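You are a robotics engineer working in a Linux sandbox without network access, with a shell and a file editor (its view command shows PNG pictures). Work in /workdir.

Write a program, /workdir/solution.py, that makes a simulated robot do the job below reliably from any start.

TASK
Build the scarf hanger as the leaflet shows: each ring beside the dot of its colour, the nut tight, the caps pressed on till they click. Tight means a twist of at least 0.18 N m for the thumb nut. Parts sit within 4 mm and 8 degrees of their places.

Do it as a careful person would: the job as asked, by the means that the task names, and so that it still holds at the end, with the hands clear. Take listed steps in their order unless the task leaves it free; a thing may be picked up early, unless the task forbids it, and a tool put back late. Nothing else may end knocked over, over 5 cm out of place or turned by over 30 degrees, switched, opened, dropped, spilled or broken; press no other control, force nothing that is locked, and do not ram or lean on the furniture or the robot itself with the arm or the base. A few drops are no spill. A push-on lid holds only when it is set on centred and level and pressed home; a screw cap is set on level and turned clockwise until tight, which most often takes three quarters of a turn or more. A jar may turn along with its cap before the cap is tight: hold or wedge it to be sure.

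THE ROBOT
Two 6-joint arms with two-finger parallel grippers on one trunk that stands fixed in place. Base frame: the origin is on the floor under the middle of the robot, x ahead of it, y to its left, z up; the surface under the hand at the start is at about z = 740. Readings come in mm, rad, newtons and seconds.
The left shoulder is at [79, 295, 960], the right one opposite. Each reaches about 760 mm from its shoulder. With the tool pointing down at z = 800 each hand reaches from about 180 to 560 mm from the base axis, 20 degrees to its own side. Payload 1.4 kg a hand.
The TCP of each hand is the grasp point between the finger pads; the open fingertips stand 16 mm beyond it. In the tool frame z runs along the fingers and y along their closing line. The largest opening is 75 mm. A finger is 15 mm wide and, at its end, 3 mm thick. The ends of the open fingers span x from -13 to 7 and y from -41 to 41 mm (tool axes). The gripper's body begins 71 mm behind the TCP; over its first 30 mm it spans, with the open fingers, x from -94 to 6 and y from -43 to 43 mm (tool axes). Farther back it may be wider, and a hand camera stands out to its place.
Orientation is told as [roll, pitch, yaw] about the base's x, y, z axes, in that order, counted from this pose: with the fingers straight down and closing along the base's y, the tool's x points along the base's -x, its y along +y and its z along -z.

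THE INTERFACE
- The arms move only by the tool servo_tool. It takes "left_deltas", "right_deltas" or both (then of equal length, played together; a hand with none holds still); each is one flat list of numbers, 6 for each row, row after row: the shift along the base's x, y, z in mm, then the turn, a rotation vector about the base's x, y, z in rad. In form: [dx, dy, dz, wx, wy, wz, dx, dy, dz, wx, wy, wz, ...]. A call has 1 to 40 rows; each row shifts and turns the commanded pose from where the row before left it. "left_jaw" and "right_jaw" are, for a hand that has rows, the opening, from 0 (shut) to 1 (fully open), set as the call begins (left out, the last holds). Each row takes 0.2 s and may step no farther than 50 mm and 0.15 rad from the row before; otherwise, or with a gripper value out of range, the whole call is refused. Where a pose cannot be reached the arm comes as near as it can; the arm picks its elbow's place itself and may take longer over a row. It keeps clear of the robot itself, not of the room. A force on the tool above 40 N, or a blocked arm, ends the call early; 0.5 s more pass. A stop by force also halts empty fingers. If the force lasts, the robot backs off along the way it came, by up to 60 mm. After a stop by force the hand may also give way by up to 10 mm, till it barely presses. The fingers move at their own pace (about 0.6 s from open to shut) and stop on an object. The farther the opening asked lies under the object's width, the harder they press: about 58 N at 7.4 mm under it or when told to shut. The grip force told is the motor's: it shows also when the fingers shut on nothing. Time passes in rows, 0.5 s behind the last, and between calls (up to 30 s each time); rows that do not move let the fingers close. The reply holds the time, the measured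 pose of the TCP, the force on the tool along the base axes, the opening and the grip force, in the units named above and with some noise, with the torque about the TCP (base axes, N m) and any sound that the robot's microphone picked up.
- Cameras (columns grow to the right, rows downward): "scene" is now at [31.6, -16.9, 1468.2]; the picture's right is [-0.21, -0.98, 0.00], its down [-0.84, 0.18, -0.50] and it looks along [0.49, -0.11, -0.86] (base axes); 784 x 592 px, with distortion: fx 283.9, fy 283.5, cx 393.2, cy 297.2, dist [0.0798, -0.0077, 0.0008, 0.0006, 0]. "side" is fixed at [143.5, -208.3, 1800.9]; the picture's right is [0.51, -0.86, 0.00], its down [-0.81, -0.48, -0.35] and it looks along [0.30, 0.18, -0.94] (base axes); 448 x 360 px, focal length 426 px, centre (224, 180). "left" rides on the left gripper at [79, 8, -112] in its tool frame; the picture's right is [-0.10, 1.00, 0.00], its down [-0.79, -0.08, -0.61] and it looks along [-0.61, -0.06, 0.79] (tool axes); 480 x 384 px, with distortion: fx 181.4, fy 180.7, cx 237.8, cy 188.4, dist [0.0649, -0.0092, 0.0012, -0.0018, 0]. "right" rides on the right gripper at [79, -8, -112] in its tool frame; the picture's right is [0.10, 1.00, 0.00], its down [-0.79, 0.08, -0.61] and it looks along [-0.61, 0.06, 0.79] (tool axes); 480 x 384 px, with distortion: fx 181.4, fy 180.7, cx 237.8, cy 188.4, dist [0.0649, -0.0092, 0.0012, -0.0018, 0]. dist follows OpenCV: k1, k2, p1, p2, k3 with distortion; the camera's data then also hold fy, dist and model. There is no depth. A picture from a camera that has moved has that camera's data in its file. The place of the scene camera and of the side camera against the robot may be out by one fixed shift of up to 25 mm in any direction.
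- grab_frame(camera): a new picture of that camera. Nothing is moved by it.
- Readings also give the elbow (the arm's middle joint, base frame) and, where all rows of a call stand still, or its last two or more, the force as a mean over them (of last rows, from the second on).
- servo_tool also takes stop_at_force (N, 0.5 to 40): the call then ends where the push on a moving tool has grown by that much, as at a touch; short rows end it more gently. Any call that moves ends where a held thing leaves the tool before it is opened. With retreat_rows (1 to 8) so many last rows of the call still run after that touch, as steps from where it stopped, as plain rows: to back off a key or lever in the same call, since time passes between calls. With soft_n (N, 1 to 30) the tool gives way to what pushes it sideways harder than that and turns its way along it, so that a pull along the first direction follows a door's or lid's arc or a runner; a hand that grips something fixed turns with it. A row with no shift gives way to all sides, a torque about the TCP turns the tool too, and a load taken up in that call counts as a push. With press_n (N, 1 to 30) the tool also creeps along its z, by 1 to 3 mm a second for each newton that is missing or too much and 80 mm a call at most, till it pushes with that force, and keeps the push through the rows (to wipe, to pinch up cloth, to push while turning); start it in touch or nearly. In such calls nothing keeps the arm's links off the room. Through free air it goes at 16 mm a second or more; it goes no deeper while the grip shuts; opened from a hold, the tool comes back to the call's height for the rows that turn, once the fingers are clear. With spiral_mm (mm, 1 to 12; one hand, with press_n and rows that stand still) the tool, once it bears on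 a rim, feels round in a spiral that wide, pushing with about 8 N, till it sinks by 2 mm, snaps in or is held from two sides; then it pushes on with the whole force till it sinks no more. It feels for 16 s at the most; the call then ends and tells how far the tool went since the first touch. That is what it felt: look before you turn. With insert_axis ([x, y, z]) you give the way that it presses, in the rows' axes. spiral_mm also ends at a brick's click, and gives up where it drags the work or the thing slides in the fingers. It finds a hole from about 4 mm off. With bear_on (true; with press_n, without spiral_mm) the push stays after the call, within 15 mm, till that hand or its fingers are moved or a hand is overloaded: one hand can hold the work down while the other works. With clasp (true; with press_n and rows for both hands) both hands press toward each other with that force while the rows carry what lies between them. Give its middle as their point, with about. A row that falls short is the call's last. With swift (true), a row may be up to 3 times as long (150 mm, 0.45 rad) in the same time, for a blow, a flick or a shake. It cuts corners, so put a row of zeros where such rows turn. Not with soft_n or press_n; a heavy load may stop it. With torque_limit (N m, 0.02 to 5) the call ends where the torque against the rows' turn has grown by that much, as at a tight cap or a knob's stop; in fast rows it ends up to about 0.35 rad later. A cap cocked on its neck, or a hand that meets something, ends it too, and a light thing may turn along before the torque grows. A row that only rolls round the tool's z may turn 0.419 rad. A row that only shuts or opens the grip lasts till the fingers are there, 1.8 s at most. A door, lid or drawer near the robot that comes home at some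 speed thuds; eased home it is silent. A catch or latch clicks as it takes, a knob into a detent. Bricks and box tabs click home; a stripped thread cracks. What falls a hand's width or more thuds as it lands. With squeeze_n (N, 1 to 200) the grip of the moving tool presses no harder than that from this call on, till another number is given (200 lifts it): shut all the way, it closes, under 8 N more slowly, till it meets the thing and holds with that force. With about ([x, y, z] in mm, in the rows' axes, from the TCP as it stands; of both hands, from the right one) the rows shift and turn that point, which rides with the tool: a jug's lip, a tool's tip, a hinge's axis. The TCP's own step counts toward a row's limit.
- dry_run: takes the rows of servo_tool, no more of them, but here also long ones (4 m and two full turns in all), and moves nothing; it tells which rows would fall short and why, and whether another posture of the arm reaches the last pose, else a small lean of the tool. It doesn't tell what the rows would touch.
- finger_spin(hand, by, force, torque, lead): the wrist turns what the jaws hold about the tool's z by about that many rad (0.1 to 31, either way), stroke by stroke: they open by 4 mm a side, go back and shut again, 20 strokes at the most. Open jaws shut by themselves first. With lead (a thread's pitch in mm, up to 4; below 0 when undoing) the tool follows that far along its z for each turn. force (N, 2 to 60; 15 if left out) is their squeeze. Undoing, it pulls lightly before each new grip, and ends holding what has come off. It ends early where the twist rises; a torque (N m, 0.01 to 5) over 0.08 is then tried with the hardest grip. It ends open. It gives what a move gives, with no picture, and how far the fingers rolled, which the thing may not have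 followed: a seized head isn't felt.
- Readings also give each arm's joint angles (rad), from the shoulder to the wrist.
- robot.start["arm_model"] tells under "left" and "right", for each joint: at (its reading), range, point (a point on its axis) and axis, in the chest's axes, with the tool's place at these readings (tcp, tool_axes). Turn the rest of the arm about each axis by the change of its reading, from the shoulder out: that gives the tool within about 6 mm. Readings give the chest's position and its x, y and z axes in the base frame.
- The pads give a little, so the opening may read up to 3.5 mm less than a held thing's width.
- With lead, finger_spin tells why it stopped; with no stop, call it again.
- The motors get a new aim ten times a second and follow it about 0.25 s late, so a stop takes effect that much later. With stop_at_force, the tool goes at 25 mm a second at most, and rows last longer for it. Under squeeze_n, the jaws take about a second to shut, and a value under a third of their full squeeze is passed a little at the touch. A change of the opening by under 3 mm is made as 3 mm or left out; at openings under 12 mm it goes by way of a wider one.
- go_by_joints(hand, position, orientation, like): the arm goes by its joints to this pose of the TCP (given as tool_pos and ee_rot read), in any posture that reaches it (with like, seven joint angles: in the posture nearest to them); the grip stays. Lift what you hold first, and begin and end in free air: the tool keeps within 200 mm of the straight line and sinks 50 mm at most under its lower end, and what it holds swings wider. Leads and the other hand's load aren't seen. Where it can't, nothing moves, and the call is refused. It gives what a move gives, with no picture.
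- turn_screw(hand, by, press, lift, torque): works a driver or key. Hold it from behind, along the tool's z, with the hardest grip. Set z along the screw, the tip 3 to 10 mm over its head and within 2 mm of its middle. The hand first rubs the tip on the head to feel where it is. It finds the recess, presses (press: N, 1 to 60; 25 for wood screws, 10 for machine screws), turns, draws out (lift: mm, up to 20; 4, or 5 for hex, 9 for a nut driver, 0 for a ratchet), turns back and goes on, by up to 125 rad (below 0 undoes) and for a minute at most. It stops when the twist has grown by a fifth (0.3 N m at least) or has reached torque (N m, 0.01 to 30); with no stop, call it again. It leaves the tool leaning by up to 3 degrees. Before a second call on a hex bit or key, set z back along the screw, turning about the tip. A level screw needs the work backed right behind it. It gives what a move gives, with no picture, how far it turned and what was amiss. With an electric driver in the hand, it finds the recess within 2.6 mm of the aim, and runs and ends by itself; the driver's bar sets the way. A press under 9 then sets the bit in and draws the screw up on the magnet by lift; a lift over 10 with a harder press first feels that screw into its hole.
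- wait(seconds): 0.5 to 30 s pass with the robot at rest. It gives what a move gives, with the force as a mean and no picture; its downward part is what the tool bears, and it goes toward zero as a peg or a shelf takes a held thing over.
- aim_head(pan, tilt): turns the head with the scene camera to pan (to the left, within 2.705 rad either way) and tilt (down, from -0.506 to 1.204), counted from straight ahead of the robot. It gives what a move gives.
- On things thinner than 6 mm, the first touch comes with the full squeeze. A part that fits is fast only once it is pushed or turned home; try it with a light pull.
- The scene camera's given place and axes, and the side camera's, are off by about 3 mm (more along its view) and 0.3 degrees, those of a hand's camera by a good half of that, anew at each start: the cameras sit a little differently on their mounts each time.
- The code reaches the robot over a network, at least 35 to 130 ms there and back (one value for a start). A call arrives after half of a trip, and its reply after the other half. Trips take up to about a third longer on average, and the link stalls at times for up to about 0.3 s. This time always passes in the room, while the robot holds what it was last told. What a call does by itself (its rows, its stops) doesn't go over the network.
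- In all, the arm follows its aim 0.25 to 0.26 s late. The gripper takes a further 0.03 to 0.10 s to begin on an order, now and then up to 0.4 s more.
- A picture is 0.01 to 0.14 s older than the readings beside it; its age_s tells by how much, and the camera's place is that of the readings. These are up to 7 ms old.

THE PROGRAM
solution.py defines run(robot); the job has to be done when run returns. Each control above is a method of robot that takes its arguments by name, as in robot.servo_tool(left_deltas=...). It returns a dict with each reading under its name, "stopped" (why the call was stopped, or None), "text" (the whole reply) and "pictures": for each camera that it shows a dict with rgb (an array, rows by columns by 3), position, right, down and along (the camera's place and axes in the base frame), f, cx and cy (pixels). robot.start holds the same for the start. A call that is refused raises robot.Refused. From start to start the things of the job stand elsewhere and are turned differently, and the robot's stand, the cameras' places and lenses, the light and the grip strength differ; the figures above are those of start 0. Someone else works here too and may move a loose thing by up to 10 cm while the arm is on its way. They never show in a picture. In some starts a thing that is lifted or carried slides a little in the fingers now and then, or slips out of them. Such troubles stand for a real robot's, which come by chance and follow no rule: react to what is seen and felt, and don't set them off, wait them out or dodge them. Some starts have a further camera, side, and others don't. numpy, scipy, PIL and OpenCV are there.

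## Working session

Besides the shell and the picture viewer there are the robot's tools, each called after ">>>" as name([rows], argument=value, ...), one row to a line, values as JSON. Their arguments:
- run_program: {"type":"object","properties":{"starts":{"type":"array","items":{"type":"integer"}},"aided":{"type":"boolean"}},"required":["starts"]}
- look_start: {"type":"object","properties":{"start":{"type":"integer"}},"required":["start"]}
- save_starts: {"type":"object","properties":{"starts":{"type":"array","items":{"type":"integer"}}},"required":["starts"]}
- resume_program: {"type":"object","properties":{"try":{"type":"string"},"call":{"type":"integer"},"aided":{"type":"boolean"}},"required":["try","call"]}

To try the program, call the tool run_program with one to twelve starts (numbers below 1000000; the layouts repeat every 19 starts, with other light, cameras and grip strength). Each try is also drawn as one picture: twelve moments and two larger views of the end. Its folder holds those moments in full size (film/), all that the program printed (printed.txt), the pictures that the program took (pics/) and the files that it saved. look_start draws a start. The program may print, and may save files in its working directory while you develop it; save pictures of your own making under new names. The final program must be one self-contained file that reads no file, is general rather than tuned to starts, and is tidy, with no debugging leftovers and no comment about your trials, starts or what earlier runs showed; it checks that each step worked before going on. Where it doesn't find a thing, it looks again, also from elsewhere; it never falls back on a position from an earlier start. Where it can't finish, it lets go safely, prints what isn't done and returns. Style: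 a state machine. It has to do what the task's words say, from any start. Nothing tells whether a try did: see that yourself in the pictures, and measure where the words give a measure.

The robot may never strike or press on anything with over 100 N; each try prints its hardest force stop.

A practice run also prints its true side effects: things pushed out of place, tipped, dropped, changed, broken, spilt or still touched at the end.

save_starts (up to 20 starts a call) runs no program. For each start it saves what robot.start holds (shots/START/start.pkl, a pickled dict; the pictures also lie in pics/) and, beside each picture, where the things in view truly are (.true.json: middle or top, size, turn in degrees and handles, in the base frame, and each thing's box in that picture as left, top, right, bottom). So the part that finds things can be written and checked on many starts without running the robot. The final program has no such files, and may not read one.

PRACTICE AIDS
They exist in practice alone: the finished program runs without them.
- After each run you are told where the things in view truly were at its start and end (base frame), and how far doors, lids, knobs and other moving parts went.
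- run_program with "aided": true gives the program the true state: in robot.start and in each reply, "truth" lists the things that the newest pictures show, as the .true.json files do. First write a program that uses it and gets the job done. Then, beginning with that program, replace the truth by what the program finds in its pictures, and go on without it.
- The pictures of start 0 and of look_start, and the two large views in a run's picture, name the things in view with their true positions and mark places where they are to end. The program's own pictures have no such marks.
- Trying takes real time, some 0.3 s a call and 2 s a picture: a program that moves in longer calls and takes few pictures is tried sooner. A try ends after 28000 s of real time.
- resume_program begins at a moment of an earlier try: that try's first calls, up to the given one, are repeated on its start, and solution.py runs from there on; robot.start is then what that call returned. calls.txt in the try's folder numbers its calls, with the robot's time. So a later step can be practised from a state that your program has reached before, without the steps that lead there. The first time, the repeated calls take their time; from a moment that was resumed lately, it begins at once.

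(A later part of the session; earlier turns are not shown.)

View /workdir/runs/025_start20/film.png

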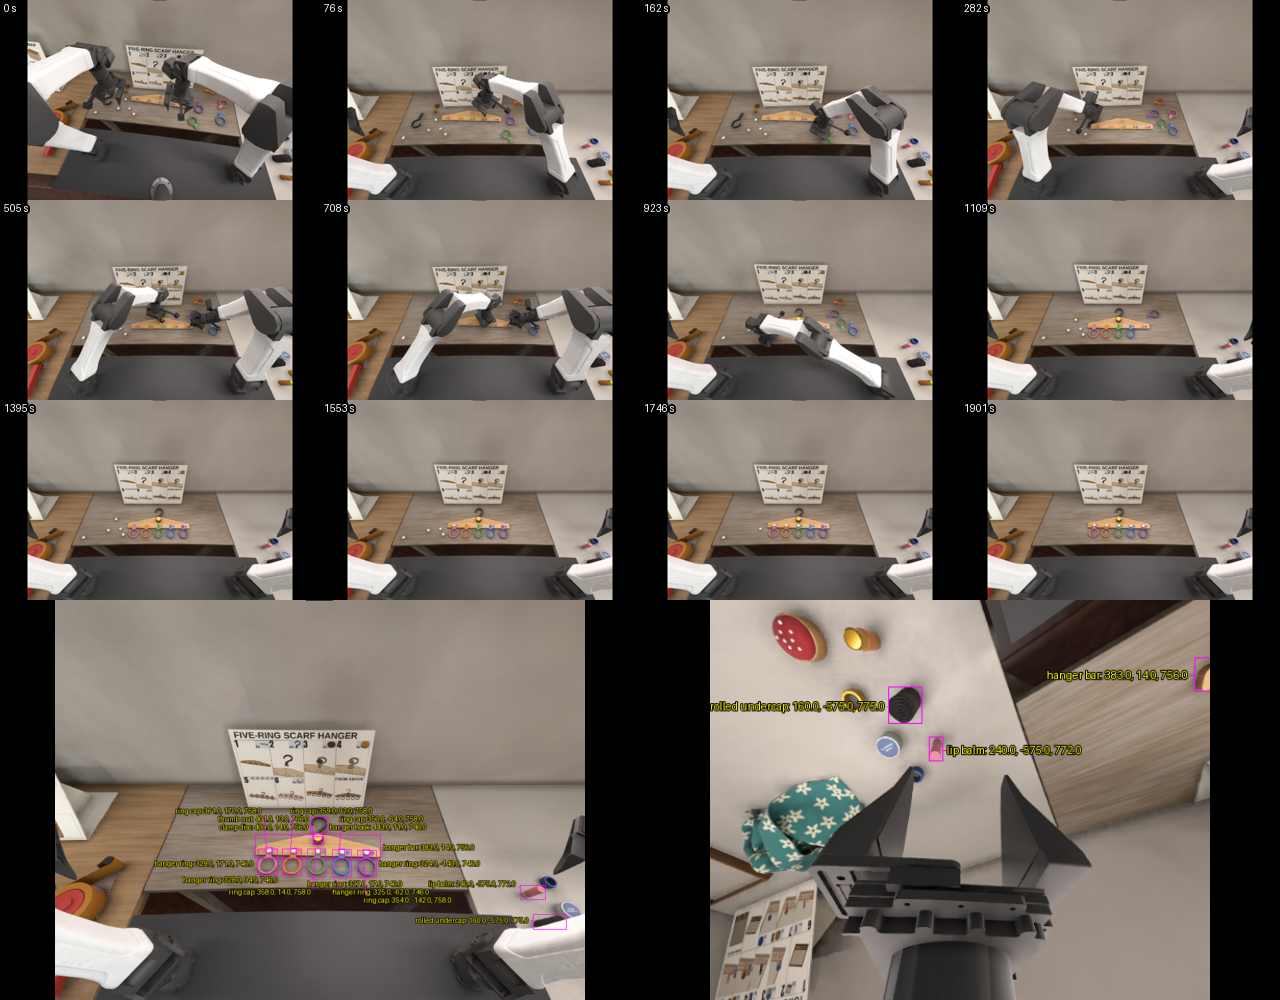

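```bash
cd /workdir; sed -n '/== 606 MOUNT/,$p' runs/025_start20/printed.txt | grep -v "^sight\|^survey\|PLAN\|SURVEY\|^C [0-2] \|^C 1[67]" | cut -c1-150 | head -190
```

```text
== 606 MOUNT 1177s real 948
grip n5/0.50 p[ 27.98 401.3  772.07] r[-0.2   0.01 66.01] sw0.07 [ 0.43  0.02  0.   -0.   -0.    0.  ] 15.40
slid [-0.22  0.01  0.  ] [ 0.   -0.01  0.  ]
grip n4/0.40 p[ 31.93 399.55 767.12] r[-0.22 -0.01 66.01] sw0.16 [ 0.3   0.08  0.   -0.   -0.   -0.  ] 15.40
slid [-0.37  0.05 -0.  ] [ 0.   -0.04  0.  ]
grip n8/0.62 p[ 25.58 400.   764.57] r[-0.49 -0.36 66.01] sw0.08 [-5.5   0.35 -0.01 -0.   -0.   -0.  ] 15.40
slid [ 5.13  0.4  -0.04] [ 0.03 -0.16  0.  ]
Trying to put the part on its pin: the cap has slid in the fingers.
== 612 RECOVER 1185s real 957
== 613 LAY 1186s real 959
HOP cap left [ 0.    0.   -1.15 17.  ] 0.00 [408.54 297.47] [363.69 170.39] True 1.00
== 621 PICK 1204s real 974
pick cap n31/0.97 p[408.61 298.35 740.04] r[ 0.02  0.   -0.  ] sw0.02 [ 0.07  0.88  0.04  0.    0.   -0.  ]
shut [-2.81  0.34] 2.45 1.22 15.60
grip n7/0.78 p[-107.85  491.82  741.25] r[-0.01 -0.01 66.11] sw0.18 [ 0.03 -0.05  0.01  0.   -0.   -0.  ] 15.60
== 635 MOUNT 1226s real 991
grip n3/0.30 p[ 30.31 401.2  771.  ] r[-0.48 -0.31 66.11] sw-0.04 [-2.86  0.02 -0.01 -0.   -0.   -0.  ] 15.60
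slid [ 2.86  0.02 -0.01] [ 0.   -0.03  0.  ]
grip n6/0.50 p[ 29.62 399.88 766.56] r[-0.19  0.28 66.11] sw0.05 [-3.05  0.18 -0.01 -0.   -0.    0.  ] 15.60
slid [5.91 0.2  0.02] [ 0.02 -0.09  0.  ]
Trying to put the part on its pin: the cap has slid in the fingers.
== 639 RECOVER 1232s real 999
== 640 LAY 1233s real 1000
HOP cap left [ 0.    0.   -1.15 17.  ] 0.00 [293.19 458.99] [363.62 170.29] True 1.00
== 648 PICK 1250s real 1014
pick cap n30/0.94 p[293.48 459.73 740.11] r[0.01 0.01 0.  ] sw0.05 [0.29 0.74 0.11 0.   0.   0.  ]
shut [0.61 0.39] 2.34 2.95 15.40
grip n4/0.40 p[-300.6   456.65  742.94] r[ 0.01  0.   65.84] sw-0.17 [ 0.15  0.07 -0.01 -0.    0.   -0.  ] 15.40
== 661 MOUNT 1271s real 1028
grip n4/0.44 p[ 30.05 400.46 770.69] r[-0.33 -0.08 65.85] sw0.15 [ 0.47 -0.03  0.    0.   -0.    0.  ] 15.40
slid [-0.23 -0.02 -0.  ] [-0.   -0.03  0.  ]
grip n7/0.78 p[ 31.9  399.6  767.39] r[-0.1  -0.03 65.84] sw0.53 [ 0.86  0.11  0.01 -0.   -0.   -0.  ] 15.40
slid [-0.66  0.04 -0.01] [ 0.   -0.14  0.  ]
grip n4/0.44 p[ 32.23 399.66 764.57] r[-0.06 -0.15 65.84] sw0.01 [-0.47 -0.05 -0.    0.   -0.   -0.  ] 15.40
slid [-0.43  0.01 -0.01] [-0.   -0.14  0.  ]
grip n5/0.45 p[ 28.84 399.91 762.39] r[-0.03 -0.13 65.84] sw-0.05 [-2.98  0.04 -0.01 -0.   -0.   -0.  ] 15.40
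slid [2.55 0.05 0.01] [ 0.   -0.17  0.  ]
grip n9/0.69 p[ 26.63 399.62 760.63] r[-0.03  0.02 65.84] sw-0.02 [-2.72  0.31 -0.01 -0.   -0.    0.  ] 15.40
slid [5.27 0.36 0.04] [ 0.03 -0.22  0.  ]
Trying to put the part on its pin: the cap has slid in the fingers.
== 671 RECOVER 1282s real 1040
== 672 LAY 1284s real 1041
HOP cap left [ 0.    0.   -1.36 17.  ] 0.00 [410.49 296.66] [363.62 170.34] True 1.00
== 680 PICK 1302s real 1058
pick cap n30/0.94 p[410.64 297.75 740.07] r[0.02 0.   0.  ] sw0.05 [0.15 1.09 0.07 0.   0.   0.  ]
shut [-1.6  -0.47] 1.87 1.19 15.40
grip n10/1.00 p[-207.32  461.11  741.2 ] r[ 0.   0.  78.2] sw-0.10 [ 0.69  0.07 -0.   -0.    0.    0.  ] 15.40
== 694 MOUNT 1324s real 1071
grip n4/0.40 p[-57.34 399.02 771.33] r[-0.15 -0.3  78.2 ] sw-0.04 [-2.48 -0.06 -0.    0.   -0.    0.  ] 15.40
slid [ 2.48 -0.06 -0.  ] [-0.   -0.03 -0.  ]
grip n6/0.50 p[-55.87 397.87 765.86] r[-0.07  0.13 78.2 ] sw0.03 [-3.05  0.15 -0.01 -0.   -0.    0.  ] 15.40
slid [5.53 0.09 0.  ] [ 0.01 -0.1   0.  ]
Trying to put the part on its pin: the cap has slid in the fingers.
== 698 RECOVER 1329s real 1077
== 699 LAY 1330s real 1079
HOP cap left [ 0.    0.   -1.15 17.  ] 0.00 [411.52 296.68] [363.61 170.31] True 1.00
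== 707 PICK 1348s real 1094
pick cap n30/0.94 p[411.74 297.6  739.93] r[0.02 0.01 0.  ] sw-0.02 [ 0.22  0.92 -0.07  0.    0.   -0.  ]
shut [-2.67 -0.56] 2.16 1.32 15.60
grip n8/0.89 p[-106.32  494.1   741.34] r[-0.   -0.   66.22] sw0.13 [ 0.64  0.05  0.01 -0.   -0.   -0.  ] 15.60
== 721 MOUNT 1370s real 1110
grip n6/0.60 p[ 28.31 400.78 770.07] r[-0.17 -0.03 66.22] sw-0.22 [-2.77 -0.01 -0.01 -0.    0.    0.  ] 15.60
slid [ 2.77 -0.01 -0.  ] [ 0.    0.04 -0.  ]
grip n6/0.46 p[ 29.46 399.66 766.41] r[-0.21 -0.07 66.22] sw0.04 [-3.43  0.02 -0.   -0.   -0.   -0.  ] 15.60
slid [ 6.21  0.01 -0.01] [ 0.   -0.03 -0.  ]
Trying to put the part on its pin: the cap has slid in the fingers.
== 725 RECOVER 1375s real 1117
== 726 LAY 1377s real 1118
HOP cap left [ 0.    0.   -1.15 17.  ] 0.00 [413.08 296.17] [363.71 170.34] True 1.00
== 734 PICK 1394s real 1132
pick cap n32/1.00 p[413.25 297.19 740.03] r[0.01 0.01 0.  ] sw0.03 [0.17 1.02 0.03 0.   0.   0.  ]
shut [-2.   -0.34] 3.42 1.12 15.60
grip n7/0.70 p[-105.01  496.2   741.12] r[ 0.   0.  66.1] sw-0.09 [-0.2   0.03 -0.01 -0.    0.    0.  ] 15.60
== 748 MOUNT 1416s real 1146
grip n5/0.50 p[ 30.43 399.61 768.96] r[ 0.07 -0.07 66.1 ] sw0.01 [ 0.03 -0.    0.    0.    0.   -0.  ] 15.60
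slid [-0.01 -0.   -0.  ] [-0.  0. -0.]
grip n5/0.50 p[ 33.62 399.5  766.19] r[ 0.04  0.03 66.1 ] sw-0.00 [ 0.03 -0.08  0.    0.    0.   -0.  ] 15.60
slid [-0.03 -0.04 -0.  ] [-0.  0.  0.]
grip n5/0.50 p[ 33.55 399.96 764.66] r[-0.04 -0.2  66.1 ] sw0.00 [ 0.05 -0.03  0.    0.    0.   -0.  ] 15.60
slid [-0.05 -0.06 -0.  ] [-0.01  0.01  0.  ]
grip n5/0.50 p[ 32.85 399.36 762.71] r[-0.04 -0.07 66.1 ] sw0.00 [-0.01 -0.03  0.    0.    0.   -0.  ] 15.60
slid [-0.05 -0.07 -0.  ] [-0.01  0.01  0.  ]
C0 -3.41 [-0.05  0.19  0.42]
C 3 4.52 [0.6  0.02] [ 0.04 -0.1 ] [ 0.41 -0.07  0.47] 15.60 1.30
grip n5/0.50 p[ 33.   399.65 754.78] r[ 0.03 -0.11 66.1 ] sw0.00 [ 0.03 -0.02  0.    0.    0.   -0.  ] 15.60
slid [-0.06 -0.08 -0.  ] [-0.01  0.01  0.  ]
Cdepth 4.69
C 4 6.57 [ 0.1  -0.64] [ 0.04 -0.1 ] [-0.01 -0.11  3.12] 15.60 3.40
C 5 6.97 [ 0.2  -0.64] [ 0.04 -0.1 ] [-0.25  0.47  5.49] 15.60 7.00
C 6 7.46 [ 0.   -0.64] [ 0.04 -0.1 ] [-0.9   0.43  7.38] 15.60 10.50
C 7 7.75 [-0.   -0.81] [ 0.09 -0.07] [-1.29  0.91  9.38] 15.60 14.20
  TEXT 767 heard: snap
C 8 8.53 [-0.18 -0.69] [ 0.38 -0.1 ] [-0.58  0.27 11.2 ] 15.60 17.40
C 9 8.93 [-0.08 -0.5 ] [ 0.38 -0.1 ] [-1.33  0.5  13.9 ] 15.60 21.00
C 10 9.33 [ 0.02 -0.59] [ 0.38 -0.1 ] [-2.53  0.59 16.66] 15.60 24.60
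C 11 9.59 [ 0.26 -0.27] [0.73 0.11] [-3.01  1.05 18.13] 15.60 28.30
C 12 10.08 [ 0.17 -0.14] [0.81 0.09] [-2.19  0.82 21.5 ] 15.60 31.80
C 13 10.27 [0.45 0.38] [0.91 0.15] [-3.32 -0.12 23.4 ] 15.60 35.60
C 14 10.57 [0.51 0.29] [1.13 0.01] [-3.46  0.04 25.82] 15.60 39.30
C 15 10.96 [0.79 0.42] [1.23 0.07] [-4.09  0.31 28.07] 15.60 42.90
grip n5/0.50 p[ 31.62 400.4  746.91] r[ 2.01  0.18 66.11] sw0.00 [-0.06  0.03 -0.   -0.   -0.    0.  ] 15.60
slid [-0.03 -0.07  0.  ] [-0.01  0.01 -0.  ]
Cdepth 10.43 0
SEATED cap n28/0.88 p[363.01 170.64 752.62] r[ -1.     0.14 -90.97] sw-0.07 [ 0.07 -0.04  0.29 -0.02  0.    0.  ]
HOP cap left [ 0.   0.   4.5 17. ] 0.00 [307.85 229.56] [363.13  92.51] True 1.00
== 783 PICK 1464s real 1223
pick cap n32/1.00 p[307.64 230.44 740.12] r[0.   0.01 0.  ] sw0.07 [-0.21  0.88  0.12  0.    0.    0.  ]
shut [-0.53 -0.78] 2.22 2.09 15.80
grip n10/1.00 p[-291.8   251.02  742.09] r[  0.     0.   102.32] sw-0.03 [-0.07  0.08 -0.   -0.    0.   -0.  ] 15.80
== 796 MOUNT 1486s real 1242
grip n7/0.47 p[-143.59  351.99  772.72] r[ -0.13  -0.33 102.32] sw0.07 [-5.44  0.17 -0.01 -0.   -0.   -0.  ] 15.80
slid [5.44 0.17 0.  ] [ 0.01 -0.12  0.  ]
Trying to put the part on its pin: the cap has slid in the fingers.
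== 798 RECOVER 1489s real 1247
== 799 LAY 1490s real 1248
HOP cap left [ 0.    0.   -1.36 17.  ] 0.00 [308.8  230.26] [363.21  92.53] True 1.00
== 807 PICK 1509s real 1268
pick cap n30/0.94 p[308.67 230.63 740.18] r[0.01 0.01 0.  ] sw0.08 [-0.13  0.37  0.18  0.    0.    0.  ]
shut [-0.78  0.04] 2.10 1.89 15.40
grip n10/1.00 p[-164.32  348.29  741.89] r[ 0.01 -0.   78.19] sw-0.18 [-0.89 -0.19 -0.01  0.    0.    0.  ] 15.40
== 820 MOUNT 1530s real 1290
grip n7/0.50 p[ 13.68 376.17 771.67] r[-0.37 -0.33 78.19] sw0.10 [-5.29  0.34 -0.01 -0.   -0.   -0.  ] 15.40
slid [ 5.29  0.34 -0.  ] [ 0.03 -0.11  0.  ]
Trying to put the part on its pin: the cap has slid in the fingers.
== 822 RECOVER 1534s real 1296
== 823 LAY 1535s real 1298
HOP cap left [ 0.   0.   4.5 17. ] 0.00 [309.33 229.52] [363.28  92.54] True 1.00
== 831 PICK 1553s real 1323
pick cap n30/0.94 p[309.45 231.   740.06] r[ 0.01 -0.    0.  ] sw0.06 [ 0.13  1.48  0.06  0.   -0.    0.  ]
shut [-0.39  0.58] 2.40 2.27 15.60
grip n9/1.00 p[-290.7   254.63  742.28] r[ -0.     0.   101.92] sw0.09 [ 0.32  0.09  0.   -0.   -0.    0.  ] 15.60
== 844 MOUNT 1575s real 1344
grip n4/0.44 p[-135.3   349.7   772.01] r[  0.13  -0.23 101.92] sw0.19 [ 0.23  0.01  0.   -0.   -0.   -0.  ] 15.60
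slid [-0.12  0.01 -0.  ] [ 0.   -0.04  0.  ]
grip n3/0.33 p[-133.94  349.37  767.09] r[ -0.08   0.1  101.92] sw0.19 [ 0.03 -0.05  0.    0.   -0.   -0.  ] 15.60
slid [-0.13 -0.02 -0.  ] [-0.   -0.08  0.  ]
grip n7/0.78 p[-132.82  350.65  765.25] r[ -0.34  -0.08 101.92] sw0.36 [ 0.36 -0.02  0.01 -0.   -0.   -0.  ] 15.60
slid [-0.31 -0.03 -0.  ] [-0.   -0.15  0.  ]
grip n7/0.78 p[-134.65  348.32  763.21] r[ -0.33  -0.09 101.92] sw0.13 [-0.09 -0.06  0.    0.   -0.    0.  ] 15.60
slid [-0.26 -0.06 -0.01] [-0.   -0.18  0.  ]
C0 -3.08 [ 0.18 -0.04  0.4 ]
C 3 5.36 [-0.55 -0.29] [-0.29 -0.07] [-0.38  0.17  0.55] 15.60 1.20
grip n8/0.89 p[-134.47  348.35  754.68] r[ -0.35  -0.04 101.92] sw0.10 [-0.16 -0.02  0.    0.   -0.   -0.  ] 15.60
slid [-0.18 -0.07 -0.01] [-0.  -0.2  0. ]
Cdepth 5.36
C 4 6.85 [-0.57 -0.4 ] [-0.32 -0.07] [-0.39  0.69  2.6 ] 15.60 3.70
C 5 7.25 [-0.57 -0.4 ] [-0.32 -0.07] [-0.66  0.64  4.46] 15.60 7.30
C 6 7.37 [-0.02 -0.21] [-0.34 -0.24] [-1.56  1.03  6.57] 15.60 11.20
C 7 7.77 [0.4  0.13] [-0.23 -0.31] [-1.76  1.33  8.78] 15.60 14.80
  TEXT 863 heard: snap
C 8 8.76 [ 0.21 -0.24] [-0.17 -0.31] [-2.33  1.5  10.8 ] 15.60 17.80
C 9 9.03 [0.59 0.06] [ 0.13 -0.23] [-3.16  1.94 12.7 ] 15.60 21.50
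C 10 9.22 [0.6 0.2] [ 0.25 -0.24] [-1.73  0.21 14.07] 15.60 25.30
C 11 10.01 [0.66 0.29] [ 0.48 -0.38] [-3.04  1.26 16.48] 15.60 28.50
C 12 10.21 [0.91 0.36] [ 0.64 -0.51] [-3.48  1.69 18.61] 15.60 32.30
C 13 10.51 [1.01 0.45] [ 0.64 -0.51] [-3.97  0.8  20.54] 15.60 36.00
C 14 10.40 [0.83 0.4 ] [ 0.76 -0.52] [-4.78  1.41 22.68] 15.60 40.10
C 15 10.79 [1.03 0.44] [ 0.87 -0.53] [-5.52  1.51 25.62] 15.60 43.70
grip n8/0.89 p[-134.95  350.49  748.4 ] r[  1.82  -1.08 101.91] sw0.08 [-0.22 -0.05  0.    0.   -0.   -0.  ] 15.60
slid [-0.07 -0.09 -0.  ] [-0.   -0.23  0.  ]
Cdepth 8.13 0
SEATED cap n31/0.97 p[363.92  93.36 752.24] r[  0.28   0.84 -90.75] sw0.07 [-0.03 -0.06  0.47  0.01  0.01  0.  ]
HOP cap left [ 0.    0.   -1.57 17.  ] 0.00 [336.75 326.45] [362.77  14.48] True 1.00
== 879 PICK 1624s real 1436
pick cap n31/0.97 p[336.78 327.35 740.07] r[0.01 0.01 0.  ] sw0.05 [0.03 0.9  0.07 0.   0.   0.  ]
shut [-2.04 -0.15] 1.45 1.83 15.60
grip n8/0.80 p[-328.22  334.97  741.83] r[ 0.    0.   89.95] sw-0.10 [-0.28  0.05 -0.01 -0.    0.   -0.  ] 15.60
== 892 MOUNT 1645s real 1456
grip n5/0.50 p[ 16.22 363.16 773.29] r[-0.14 -0.17 89.95] sw0.00 [ 0.09 -0.01  0.    0.    0.   -0.  ] 15.60
slid [-0.05 -0.01 -0.  ] [-0.  0. -0.]
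grip n8/0.62 p[ 13.3  362.43 768.25] r[-0.21  0.13 89.95] sw0.06 [-5.47  0.32 -0.01 -0.   -0.    0.  ] 15.60
slid [ 5.42  0.32 -0.  ] [ 0.03 -0.13  0.  ]
Trying to put the part on its pin: the cap has slid in the fingers.
== 896 RECOVER 1652s real 1470
== 897 LAY 1654s real 1472
HOP cap left [ 0.    0.   -1.57 17.  ] 0.00 [338.23 326.85] [362.74  14.5 ] True 1.00
== 905 PICK 1673s real 1495
pick cap n32/1.00 p[338.53 327.61 740.13] r[0.02 0.01 0.  ] sw0.06 [0.3  0.76 0.13 0.   0.   0.  ]
shut [-1.22 -0.51] 2.04 1.92 15.40
grip n7/0.70 p[-330.3   335.88  741.92] r[ 0.    0.   90.24] sw-0.13 [-0.42  0.04 -0.01 -0.    0.    0.  ] 15.40
== 918 MOUNT 1694s real 1518
grip n5/0.50 p[ 17.36 363.83 771.98] r[-0.   -0.46 90.24] sw-0.01 [ 0.24  0.01  0.   -0.    0.    0.  ] 15.40
slid [-0.12  0.    0.  ] [ 0.  0. -0.]
grip n5/0.50 p[ 17.85 362.78 766.1 ] r[ 0.1   0.17 90.24] sw-0.01 [ 0.16  0.01  0.   -0.   -0.    0.  ] 15.40
slid [-0.2   0.01 -0.  ] [ 0.  0. -0.]
grip n5/0.50 p[ 17.78 362.1  765.28] r[ 0.04  0.12 90.24] sw-0.00 [ 0.03  0.02 -0.   -0.   -0.    0.  ] 15.40
slid [-0.22  0.02 -0.  ] [ 0.  0. -0.]
grip n5/0.50 p[ 18.47 362.28 763.84] r[-0.19 -0.   90.24] sw-0.00 [ 0.03  0.02 -0.   -0.   -0.    0.  ] 15.40
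slid [-0.23  0.03  0.  ] [ 0. -0. -0.]
grip n5/0.50 p[ 16.79 361.27 761.82] r[ 0.03  0.05 90.24] sw-0.01 [ 0.01 -0.01  0.    0.   -0.   -0.  ] 15.40
```

```bash
cd /workdir; grep -v "^grip\|^slid \|^sight\|^C \|^calib" runs/025_start26/printed.txt | cut -c1-170 | sed -n '1,130p' | grep -v "PLAN\|SURVEY\|^survey"
```

```text
== 0 EXPLORE 0s real 0
bench [353.06  16.41] -98.74 [ 260.06 -477.59] [655.06 452.41] [539.99 -16.33] ['pink', 'orange', 'green', 'blue', 'purple']
== 5 CALIBRATE 8s real 8
== 22 CALIBRATE 58s real 39
site 4.21 [20.    0.    0.    0.    0.    0.15]
== 39 SLIDE 99s real 73
shut [0.25 0.29] 3.53 -0.11 54.10
slide [22.07  0.76  0.    0.    0.    0.17]
slide [8.27 2.25 0.   0.   0.   0.04]
slide [-0.08  0.55  0.    0.    0.    0.  ]
HOP hook left [-24.32  72.29   1.4    7.8 ] 16.00 [512.25 300.75] [390.95  13.84] True 1.70
== 60 PICK 142s real 99
pick hook n101/0.75 p[513.54 304.14 734.58] r[ -0.7    0.17 -49.04] sw-0.08 [ 1.29  3.39 -5.42 -0.01  0.01 -0.  ]
shut [-1.21 -1.14] 3.02 -4.21 8.20
== 76 MOUNT 165s real 112
SUNK 0 5.14 [-0.72 -0.4 ] 0.85
DEPTH 4.78 [-0.81 -0.25]
DOWN [-1.27 -0.05 -0.45  0.   -0.01  0.01] 2.87
SEATED hook n85/0.66 p[389.66  13.69 738.44] r[ -0.89  -0.24 -90.19] sw-0.03 [ 0.89 -1.   -0.82 -0.02 -0.01  0.  ]
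HOP clamp disc left [ 0.    0.   -0.52 36.  ] 24.00 [495.96 203.81] [390.96  13.81] True 2.37
== 96 PICK 194s real 138
pick clamp disc n59/0.92 p[497.35 204.76 735.28] r[0.09 0.28 0.  ] sw-0.08 [ 1.38  0.94 -4.72  0.    0.    0.  ]
shut [-1.63 -0.07] 2.73 -2.54 34.70
== 110 MOUNT 216s real 152
SUNK 0 0.20 [ 0.1  -0.64] 4.98
TWISTED 6.67 [-1.06 -0.79] 0.30
DEPTH 6.82 [-0.57  0.65]
DOWN [ 0.02  0.49 -0.02 -0.    0.01  0.  ] 3.48
SEATED clamp disc n29/0.45 p[391.61  13.37 750.78] r[  0.44   0.9  -90.26] sw-0.12 [ 0.1  -0.02  0.39  0.02  0.01  0.  ]
HOP thumb nut left [ 0.   0.   4.5 28. ] 0.00 [481.56 133.32] [391.25  13.41] True 1.00
== 133 PICK 247s real 180
pick thumb nut n49/0.77 p[483.17 135.64 739.13] r[0.01 0.07 0.  ] sw-0.12 [ 1.61  2.32 -0.87  0.    0.   -0.  ]
shut [-1.62 -0.17] 2.85 -2.54 25.20
== 146 MOUNT 269s real 193
SUNK 0 1.59 [ 0.4  -1.19] 0.86
TWISTED 5.05 [-1.86 -0.14] -0.28
DEPTH 5.27 [-0.73 -0.91]
SEATED thumb nut n47/0.73 p[388.72  13.93 764.97] r[  1.76   3.28 -89.76] sw0.04 [ 0.07 -0.36  4.89  0.03  0.05  0.  ]
== 173 TIGHTEN 301s real 225
stroke [393.19  17.85  22.89  -2.59  -0.01] 0.07 6.77 0.00
stroke [394.89  17.85  20.54  -2.59   0.  ] 0.04 6.22 0.00
stroke [396.16  18.34  22.5   -2.59   0.  ] 0.05 5.91 0.00
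stroke [397.63  18.44  21.07  -2.59   0.  ] 0.02 5.14 0.00
stroke [398.67  18.99  21.13  -2.59   0.  ] 0.04 5.38 0.00
stroke [399.4   18.68  20.82  -2.59   0.01] 0.02 4.67 0.00
stroke [402.46  19.04  19.86  -2.59  -0.  ] 0.04 4.23 0.00
stroke [403.65  19.55  21.95  -2.59   0.  ] 0.02 4.51 0.00
stroke [403.7   18.58  21.15  -2.59   0.  ] 0.02 4.15 0.00
  TEXT 238 stopped in row 32 (left hand): the torque grew by the amount asked; the commanded pose is now the measured one
stroke [406.21  20.05  21.29  -2.49   0.  ] 0.03 7.10 0.12
twist [406.33  19.92  20.04   1.15   0.  ] 0.08 7.62
twist [407.59  19.41  20.31   1.09   0.01] 0.16 7.10
twist [409.6   18.63  20.4    1.02   0.01] 0.19 7.11
twist [410.92  18.11  20.68   0.96   0.  ] 0.17 6.82
twist [411.74  17.67  20.79   0.89   0.01] 0.19 6.55
twist [412.05  18.49  20.53   0.82   0.01] 0.21 6.78
twist [412.17  18.87  20.58   0.74   0.01] 0.17 6.98
twist [412.16  18.97  20.66   0.66   0.01] 0.09 6.26
twist [412.97  19.15  20.69   0.59   0.02] 0.03 4.79
twist [408.84  21.7   20.35   0.51   0.01] 0.06 4.52
stroke [408.62  21.62  20.5    0.52   0.01] -0.02 4.70 0.06
  TEXT 261 stopped in row 2 (left hand): the torque grew by the amount asked; the commanded pose is now the measured one
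stroke [410.3   19.07  21.79   1.17   0.  ] 0.01 1.00 0.12
twist [410.19  21.21  23.18   1.14   0.  ] 0.12 1.65
twist [410.69  20.72  22.95   1.07  -0.  ] 0.08 1.41
twist [411.18  20.27  22.93   0.99  -0.  ] 0.05 1.43
twist [410.56  20.98  22.95   0.92  -0.  ] 0.01 1.67
twist [410.88  20.65  22.89   0.86  -0.  ] 0.03 1.04
twist [410.87  21.19  22.88   0.78  -0.  ] 0.04 1.51
twist [411.18  20.8   23.03   0.72  -0.  ] 0.05 1.62
twist [411.78  20.5   23.07   0.65  -0.  ] 0.08 1.58
twist [411.48  20.83  23.06   0.58  -0.  ] 0.05 1.31
twist [412.2   20.69  22.88   0.51  -0.  ] -0.01 1.39
stroke [412.2   20.59  22.88   0.51  -0.  ] 0.04 1.25 -0.01
Trying to turn the nut tight: the bar is not where it was.
== 281 RECOVER 595s real 545
== 288 TIGHTEN 616s real 556
  TEXT 295 left hand out of reach, approached as far as the arm can: row 25 (row 25: the arm would meet the other arm; short by 4.0 mm and 0.0 rad)
  TEXT 297 left hand out of reach, approached as far as the arm can: row 1 (row 1: the arm would meet the other arm; short by 8.0 mm and 0.0 rad)
Trying to turn the nut tight: the fingers did not close on the nut.
== 298 RECOVER 642s real 572
  TEXT 300 right hand out of reach, approached as far as the arm can: row 1 (row 1: the arm would meet the other arm; short by 9.0 mm and 0.0 rad)
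== 303 TIGHTEN 660s real 585
Trying to turn the nut tight: the left hand has no free way.
== 309 RECOVER 675s real 592
Trying to find the bar and the loose parts again: the left hand has no free way.
== 311 RECOVER 679s real 594
Trying to find the bar and the loose parts again: the left hand has no free way.
== 311 RECOVER 679s real 594
Trying to find the bar and the loose parts again: the left hand has no free way.
== 311 RECOVER 679s real 594
Trying to find the bar and the loose parts again: the left hand has no free way.
== 311 RECOVER 679s real 594
Trying to find the bar and the loose parts again: the left hand has no free way.
== 311 RECOVER 679s real 594
Trying to find the bar and the loose parts again: the left hand has no free way.
== 311 RECOVER 679s real 594
Trying to find the bar and the loose parts again: the left hand has no free way.
== 311 RECOVER 679s real 594
```

```bash
cd /workdir; grep -v "^calib" runs/025_start27/printed.txt | cut -c1-150 | sed -n '1,175p' | grep -v "PLAN\|SURVEY\|^slid \|^grip" | head -120; ls runs/025_start27/*.jpg | xargs -n1 basename | sed -n 60,130p | tr '\n' ' '
```

```text
== 0 EXPLORE 0s real 0
bench [454.22   4.55] 94.26 [ 305.22 -469.45] [700.22 464.55] [586.99  -9.26] ['pink', 'orange', 'green', 'blue', 'purple']
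survey n187/0.65 p[453.86   4.78 740.68] r[-0.34  0.03 94.17] sw-0.10 ['ho', 'cl', 'pi', 'or', 'gr', 'bl', 'pu', 'ca', 'ca', 'ca', 'ca', 'ca']
== 5 CALIBRATE 6s real 8
== 21 CALIBRATE 48s real 35
  TEXT 28 right hand out of reach, approached as far as the arm can: row 12 (row 12: the arm can't take that pose from this posture; short by 15.0 mm 
site 4.65 [-20.     0.     0.     0.     0.    -0.04]
HOP clamp disc left [ 0.    0.   -0.31 36.  ] 32.00 [543.94  -9.57] [369.51 -78.43] False 2.35
== 37 PICK 86s real 68
pick clamp disc n41/0.64 p[546.45 -10.39 736.11] r[0.1  0.14 0.  ] sw-0.01 [ 2.51 -0.81 -3.89  0.    0.    0.  ]
shut [-1.92  0.1 ] 3.93 -0.04 34.50
== 53 LAY 117s real 83
survey n187/0.65 p[453.89   4.79 740.65] r[-0.47  0.01 94.18] sw-0.11 ['ho', 'cl', 'pi', 'or', 'gr', 'bl', 'pu', 'ca', 'ca', 'ca', 'ca', 'ca']
== 63 SLIDE 138s real 98
shut [-2.98  0.78] 2.18 0.69 54.10
slide [-20.24  -0.34   0.     0.     0.    -0.06]
slide [-6.33  0.49  0.    0.    0.   -0.02]
slide [-0.89  0.85  0.    0.    0.   -0.01]
survey n189/0.66 p[435.74   3.35 739.92] r[-0.37 -0.1  92.68] sw-0.09 ['ho', 'cl', 'pi', 'or', 'gr', 'bl', 'pu', 'ca', 'ca', 'ca', 'ca', 'ca']
HOP hook left [15.88 86.92  2.44  7.8 ] 0.00 [607.16 390.5 ] [417.51   2.49] True 1.09
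== 84 PICK 177s real 123
pick hook n82/0.68 p[608.01 393.45 738.67] r[ -0.04  -0.09 129.66] sw0.01 [ 0.85  2.95 -1.33  0.    0.    0.01]
shut [-0.5  -0.73] 3.00 -1.13 9.00
== 98 MOUNT 198s real 136
sight [-2.06 -9.02 34.81] [ 0.96 -1.58 -6.94]
sight [-0.39  0.77 30.65] [ 0.35 -0.29  0.13]
sight [ 0.05  0.28 28.32] [ 0.18 -0.34  0.16]
sight [ 0.05  0.19 26.12] [ 0.26 -0.31  0.14]
SUNK 0 4.12 [ 1.18 -0.6 ] 1.05
sight [ 1.1  -0.06 19.83] [ 0.26 -0.64  0.41]
DEPTH 3.37 [ 1.1  -0.06]
DOWN [ 0.76 -0.42  0.81  0.   -0.01  0.01] 4.82
SEATED hook n66/0.57 p[417.68   2.26 741.81] r[ 1.09 -1.05 92.61] sw-0.10 [-0.54 -0.41 -0.01  0.01 -0.02 -0.  ]
survey n189/0.69 p[435.78   3.04 739.89] r[-0.26  0.04 92.63] sw-0.08 ['cl', 'pi', 'or', 'gr', 'bl', 'pu', 'ca', 'ca', 'ca', 'ca', 'ca']
HOP clamp disc left [ 0.    0.    4.08 36.  ] 0.00 [369.59 -78.42] [417.55   2.2 ] True 1.00
== 116 PICK 227s real 163
pick clamp disc n58/0.91 p[368.23 -79.49 739.83] r[-0.02  0.    0.  ] sw0.02 [-1.36 -1.07 -0.17 -0.    0.    0.  ]
shut [-1.09 -0.11] 3.43 3.16 34.00
== 131 MOUNT 252s real 176
sight [ 0.94  2.94 26.69] [ 0.35  0.04 -0.  ]
sight [ 0.95  2.1  27.05] [ 0.36 -0.12  0.  ]
sight [ 0.48 -0.32 25.75] [ 0.21 -0.21  0.  ]
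sight [ 0.85 -0.65 23.16] [ 0.18 -0.25  0.  ]
sight [ 0.07 -0.4  21.8 ] [ 0.26 -0.16  0.  ]
SUNK 0 3.60 [ 0.55 -0.27] 0.66
sight [ 0.33 -0.22 16.26] [ 0.22 -0.21  0.  ]
DEPTH 3.34 [ 0.33 -0.22]
DOWN [ 0.45 -1.22 -0.42  0.   -0.01  0.  ] 3.71
SEATED clamp disc n31/0.48 p[418.     1.87 752.01] r[ 0.93 -0.63 92.6 ] sw-0.07 [-0.61 -0.52 -0.05  0.01 -0.01 -0.  ]
survey n185/0.69 p[435.42   2.71 740.52] r[-0.23  0.06 92.64] sw-0.08 ['pi', 'or', 'gr', 'bl', 'pu', 'ca', 'ca', 'ca', 'ca', 'ca']
== 152 SEARCH 279s real 200
search [526.83 285.96  64.66  -1.53   0.64] 1
HOP thumb nut left [ 0.    0.    0.52 28.  ] 0.00 [487.94 250.37] [417.19   1.87] True 1.00
== 157 PICK 295s real 210
pick thumb nut n44/0.69 p[488.11 250.76 739.2 ] r[-0.01  0.03 -0.  ] sw-0.11 [ 0.17  0.4  -0.8  -0.    0.    0.  ]
shut [-0.84 -0.79] 1.10 -0.51 25.10
== 169 MOUNT 313s real 222
sight [ 0.49  0.45 22.91] [-0.08 -0.26 -0.  ]
sight [ 0.98  2.65 17.75] [ 0.06 -0.05  0.  ]
sight [-0.14  0.14 16.02] [-0.02 -0.14 -0.  ]
sight [-0.43  0.18 15.7 ] [ 0.11 -0.16  0.  ]
sight [-0.24  0.28 15.71] [ 0.15  0.03 -0.  ]
sight [ 0.08  0.23 15.56] [ 0.06  0.21 -0.  ]
sight [ 0.18  0.22 15.62] [0.01 0.31 0.  ]
sight [ 0.22  0.1  15.6 ] [-0.03  0.43  0.  ]
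SUNK 0 -4.61 [ 0.2  -0.15] 7.02
TWISTED 0.74 [-1.16 -0.79] 5.78
sight [-1.79 -0.92 10.33] [-0.44  0.96  0.  ]
DEPTH 0.27 [-1.79 -0.92]
sight [-1.74 -0.93 10.58] [-0.01  1.35  0.  ]
sight [-1.59 -0.99 10.73] [ 0.19  1.83 -0.  ]
Trying to put the part on its pin: the bar is not where it was.
== 202 RECOVER 342s real 261
== 203 LAY 343s real 262
survey n125/0.66 p[504.34 253.61 740.06] r[-0.13  0.05 97.46] sw0.03 ['th', 'pi', 'or', 'gr', 'bl', 'pu', 'ca', 'ca', 'ca', 'ca', 'ca']
site 7.65 [0. 0. 0. 0. 0. 0.]
Trying to choose the next step: no hand can bring the thumb nut to its place.
== 211 RECOVER 362s real 293
survey n164/0.62 p[504.27 253.67 740.06] r[-0.34  0.17 97.36] sw-0.05 ['th', 'pi', 'or', 'gr', 'bl', 'pu', 'ca', 'ca', 'ca', 'ca', 'ca']
Trying to choose the next step: no hand can bring the thumb nut to its place.
== 212 RECOVER 362s real 303
survey n167/0.63 p[504.21 253.64 740.15] r[-0.25  0.12 97.4 ] sw-0.04 ['th', 'pi', 'or', 'gr', 'bl', 'pu', 'ca', 'ca', 'ca', 'ca', 'ca']
Trying to choose the next step: no hand can bring the thumb nut to its place.
== 213 RECOVER 362s real 312
survey n164/0.62 p[504.23 253.64 740.08] r[-0.22  0.09 97.41] sw-0.04 ['th', 'pi', 'or', 'gr', 'bl', 'pu', 'ca', 'ca', 'ca', 'ca', 'ca']
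Trying to choose the next step: no hand can bring the thumb nut to its place.
== 214 RECOVER 362s real 320
survey n168/0.64 p[504.21 253.61 740.11] r[-0.27  0.13 97.41] sw-0.05 ['th', 'pi', 'or', 'gr', 'bl', 'pu', 'ca', 'ca', 'ca', 'ca', 'ca']
Trying to choose the next step: no hand can bring the thumb nut to its place.
== 215 RECOVER 362s real 329
survey n164/0.62 p[504.21 253.56 740.15] r[-0.35  0.17 97.36] sw-0.05 ['th', 'pi', 'or', 'gr', 'bl', 'pu', 'ca', 'ca', 'ca', 'ca', 'ca']
Trying to choose the next step: no hand can bring the thumb nut to its place.
== 216 RECOVER 362s real 337
survey n164/0.62 p[504.13 253.56 740.3 ] r[-0.34  0.15 97.38] sw-0.04 ['th', 'pi', 'or', 'gr', 'bl', 'pu', 'ca', 'ca', 'ca', 'ca', 'ca']
Trying to choose the next step: no hand can bring the thumb nut to its place.
== 217 RECOVER 362s real 346
survey n166/0.63 p[504.2  253.62 740.19] r[-0.32  0.17 97.37] sw-0.04 ['th', 'pi', 'or', 'gr', 'bl', 'pu', 'ca', 'ca', 'ca', 'ca', 'ca']
o060_SEATED.jpg o061_bar.jpg o062_survey.jpg o063_search.jpg o064_pick.jpg o065_grip.jpg o066_grip.jpg o067_bar.jpg o068_grip.jpg o069_bar.jpg o070_grip.jpg o071_bar.jpg o072_grip.jpg o073_bar.jpg o074_grip.jpg o075_bar.jpg o076_grip.jpg o077_bar.jpg o078_grip.jpg o079_bar.jpg o080_grip.jpg o081_bar.jpg o082_grip.jpg o083_bar.jpg o084_grip.jpg o085_bar.jpg o086_grip.jpg o087_bar.jpg o088_grip.jpg o089_bar.jpg o090_bar.jpg o091_survey.jpg o092_bar.jpg o093_survey.jpg o094_bar.jpg o095_survey.jpg o096_bar.jpg o097_survey.jpg o098_bar.jpg o099_survey.jpg o100_bar.jpg o101_survey.jpg o102_bar.jpg o103_survey.jpg o104_bar.jpg o105_survey.jpg o106_bar.jpg o107_survey.jpg o108_bar.jpg o109_survey.jpg 
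```

```bash
cd /workdir; grep -v "^grip\|^slid \|^sight\|^C \|^calib" runs/025_start23/printed.txt | cut -c1-150 | sed -n '/TIGHTEN/,$p' | head -42; ls runs/025_start23/*pick*.jpg runs/025_start20/*pick*.jpg | tr '\n' ' '; cat mont.py
```

```text
== 133 TIGHTEN 242s real 178
stroke [300.97  14.41  23.08  -0.99  -0.01] 0.02 12.79 0.00
stroke [301.46  12.59  21.62  -0.99   0.  ] 0.06 12.63 0.00
stroke [302.48  11.32  22.23  -0.99   0.  ] 0.03 13.29 0.00
stroke [302.05  11.96  22.13  -0.99  -0.  ] 0.03 12.88 0.00
stroke [302.64  11.48  21.83  -0.99  -0.  ] 0.06 12.74 0.00
stroke [302.84  10.39  21.65  -1.    -0.01] -0.03 12.85 0.00
stroke [304.48   8.46  22.43  -0.99   0.  ] 0.04 12.41 0.00
stroke [304.3    9.22  21.42  -0.99   0.  ] 0.01 12.63 0.00
stroke [304.55   8.77  21.23  -0.99  -0.  ] 0.06 12.53 0.00
  TEXT 199 stopped in row 29 (right hand): the torque grew by the amount asked; the commanded pose is now the measured one
stroke [302.83   8.48  20.89  -0.54  -0.  ] -0.01 11.00 0.12
twist [305.97   5.06  22.62   2.75   0.01] 0.07 11.40
twist [304.87   5.37  22.88   2.69   0.01] 0.15 11.53
twist [304.72   5.    23.01   2.62   0.01] 0.16 11.45
twist [304.31   4.34  22.79   2.55   0.01] 0.25 11.86
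twist [303.47   4.03  22.92   2.49   0.01] 0.29 11.86
twist [302.97   3.65  22.5    2.43   0.01] 0.29 11.97
twist [300.73   3.06  22.67   2.36   0.01] 0.37 11.84
stroke [303.83   3.55  22.33   2.42   0.  ] -0.16 11.85 0.37
== 216 SURVEY 496s real 477
survey n177/0.66 p[284.86   5.08 739.45] r[  0.13  -0.05 -90.52] sw-0.07 ['pi', 'or', 'gr', 'bl', 'pu', 'ca', 'ca', 'ca', 'ca', 'ca']
== 220 PLAN 512s real 485
site 1.51 [0. 0. 0. 0. 0. 0.]
HOP pink ring right [  0.   -43.4    1.15  57.6 ] 0.00 [ 423.05 -436.37] [260.97 161.3 ] True 1.21
== 220 PICK 512s real 485
pick pink ring n42/0.33 p[ 427.21 -434.33  737.47] r[ -0.11   0.04 -97.03] sw0.10 [ 4.16  2.04 -2.53  0.    0.    0.2 ]
Trying to take a part: the pink ring is not where it was.
== 222 RECOVER 517s real 487
== 222 SURVEY 517s real 487
survey n173/0.64 p[284.83   5.12 739.59] r[  0.11  -0.08 -90.52] sw-0.07 ['pi', 'or', 'gr', 'bl', 'pu', 'ca', 'ca', 'ca', 'ca', 'ca']
== 224 PLAN 522s real 490
HOP pink ring right [  0.   -43.4    1.15  57.6 ] 0.00 [ 422.29 -436.34] [260.95 161.34] True 1.21
== 224 PICK 522s real 490
pick pink ring n41/0.33 p[ 427.52 -434.76  736.89] r[ -0.23   0.02 -98.01] sw0.15 [ 5.23  1.58 -3.11  0.    0.    0.17]
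Trying to take a part: the pink ring is not where it was.
== 226 RECOVER 527s real 493
== 226 SURVEY 527s real 493
survey n169/0.63 p[284.64   5.   740.1 ] r[  0.14  -0.13 -90.55] sw-0.09 ['pi', 'or', 'gr', 'bl', 'pu', 'ca', 'ca', 'ca', 'ca', 'ca']
== 228 PLAN 532s real 497
HOP pink ring right [  0.   -43.4    1.15  57.6 ] 0.00 [ 425.1  -433.66] [260.84 161.24] True 1.21
== 228 PICK 532s real 497
runs/025_start20/o019_pick.jpg runs/025_start20/o023_pick.jpg runs/025_start20/o032_pick.jpg runs/025_start20/o036_pick.jpg runs/025_start20/o060_pick.jpg runs/025_start20/o064_pick.jpg runs/025_start20/o086_pick.jpg runs/025_start20/o123_pick.jpg runs/025_start20/o127_pick.jpg runs/025_start20/o143_pick.jpg runs/025_start20/o165_pick.jpg runs/025_start20/o181_pick.jpg runs/025_start20/o201_pick.jpg runs/025_start20/o217_pick.jpg runs/025_start20/o226_pick.jpg runs/025_start20/o233_pick.jpg runs/025_start20/o246_pick.jpg runs/025_start20/o253_pick.jpg runs/025_start20/o260_pick.jpg runs/025_start20/o278_pick.jpg runs/025_start20/o283_pick.jpg runs/025_start20/o288_pick.jpg runs/025_start20/o306_pick.jpg runs/025_start20/o313_pick.jpg runs/025_start20/o333_pick.jpg runs/025_start20/o355_pick.jpg runs/025_start23/o019_pick.jpg runs/025_start23/o037_pick.jpg runs/025_start23/o053_pick.jpg runs/025_start23/o082_pick.jpg runs/025_start23/o085_pick.jpg runs/025_start23/o088_pick.jpg runs/025_start23/o091_pick.jpg runs/025_start23/o094_pick.jpg runs/025_start23/o097_pick.jpg runs/025_start23/o100_pick.jpg runs/025_start23/o103_pick.jpg runs/025_start23/o106_pick.jpg runs/025_start23/o109_pick.jpg runs/025_start23/o112_pick.jpg import cv2,sys,numpy as np
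def mont(files,out,cols=3,scale=1.0,crop=None):
    ims=[]
    for f in files:
        im=cv2.imread(f) if isinstance(f,str) else f
        if crop: im=im[crop[1]:crop[3],crop[0]:crop[2]]
        im=cv2.resize(im,None,fx=scale,fy=scale,interpolation=cv2.INTER_CUBIC)
        if ims and im.shape!=ims[0].shape: im=cv2.resize(im,ims[0].shape[1::-1])
        if isinstance(f,str): cv2.putText(im,f.split('/')[-1][:-4],(3,14),0,0.5,(0,255,255),1)
        ims.append(im)
    while len(ims)%cols: ims.append(np.zeros_like(ims[0]))
    cv2.imwrite(out,np.vstack([np.hstack(ims[i:i+cols]) for i in range(0,len(ims),cols)]))
if __name__=='__main__':
    cols=int(sys.argv[1]);scale=float(sys.argv[2]);crop=None;f=sys.argv[3:]
    if ',' in f[0]: crop=[int(x) for x in f[0].split(',')];f=f[1:]
    mont(f,'tmp/a.png',cols,scale,crop)
```

```bash
cd /workdir; python3 mont.py 2 0.75 runs/025_start23/o082_pick.jpg runs/025_start23/o081_survey.jpg runs/025_start20/o127_pick.jpg runs/025_start20/o143_pick.jpg; cp tmp/a.png tmp/b.png; python3 mont.py 2 0.75 runs/025_start27/o0{79_bar,83_bar,87_bar,89_bar}.jpg
```

```text
(no output)
```

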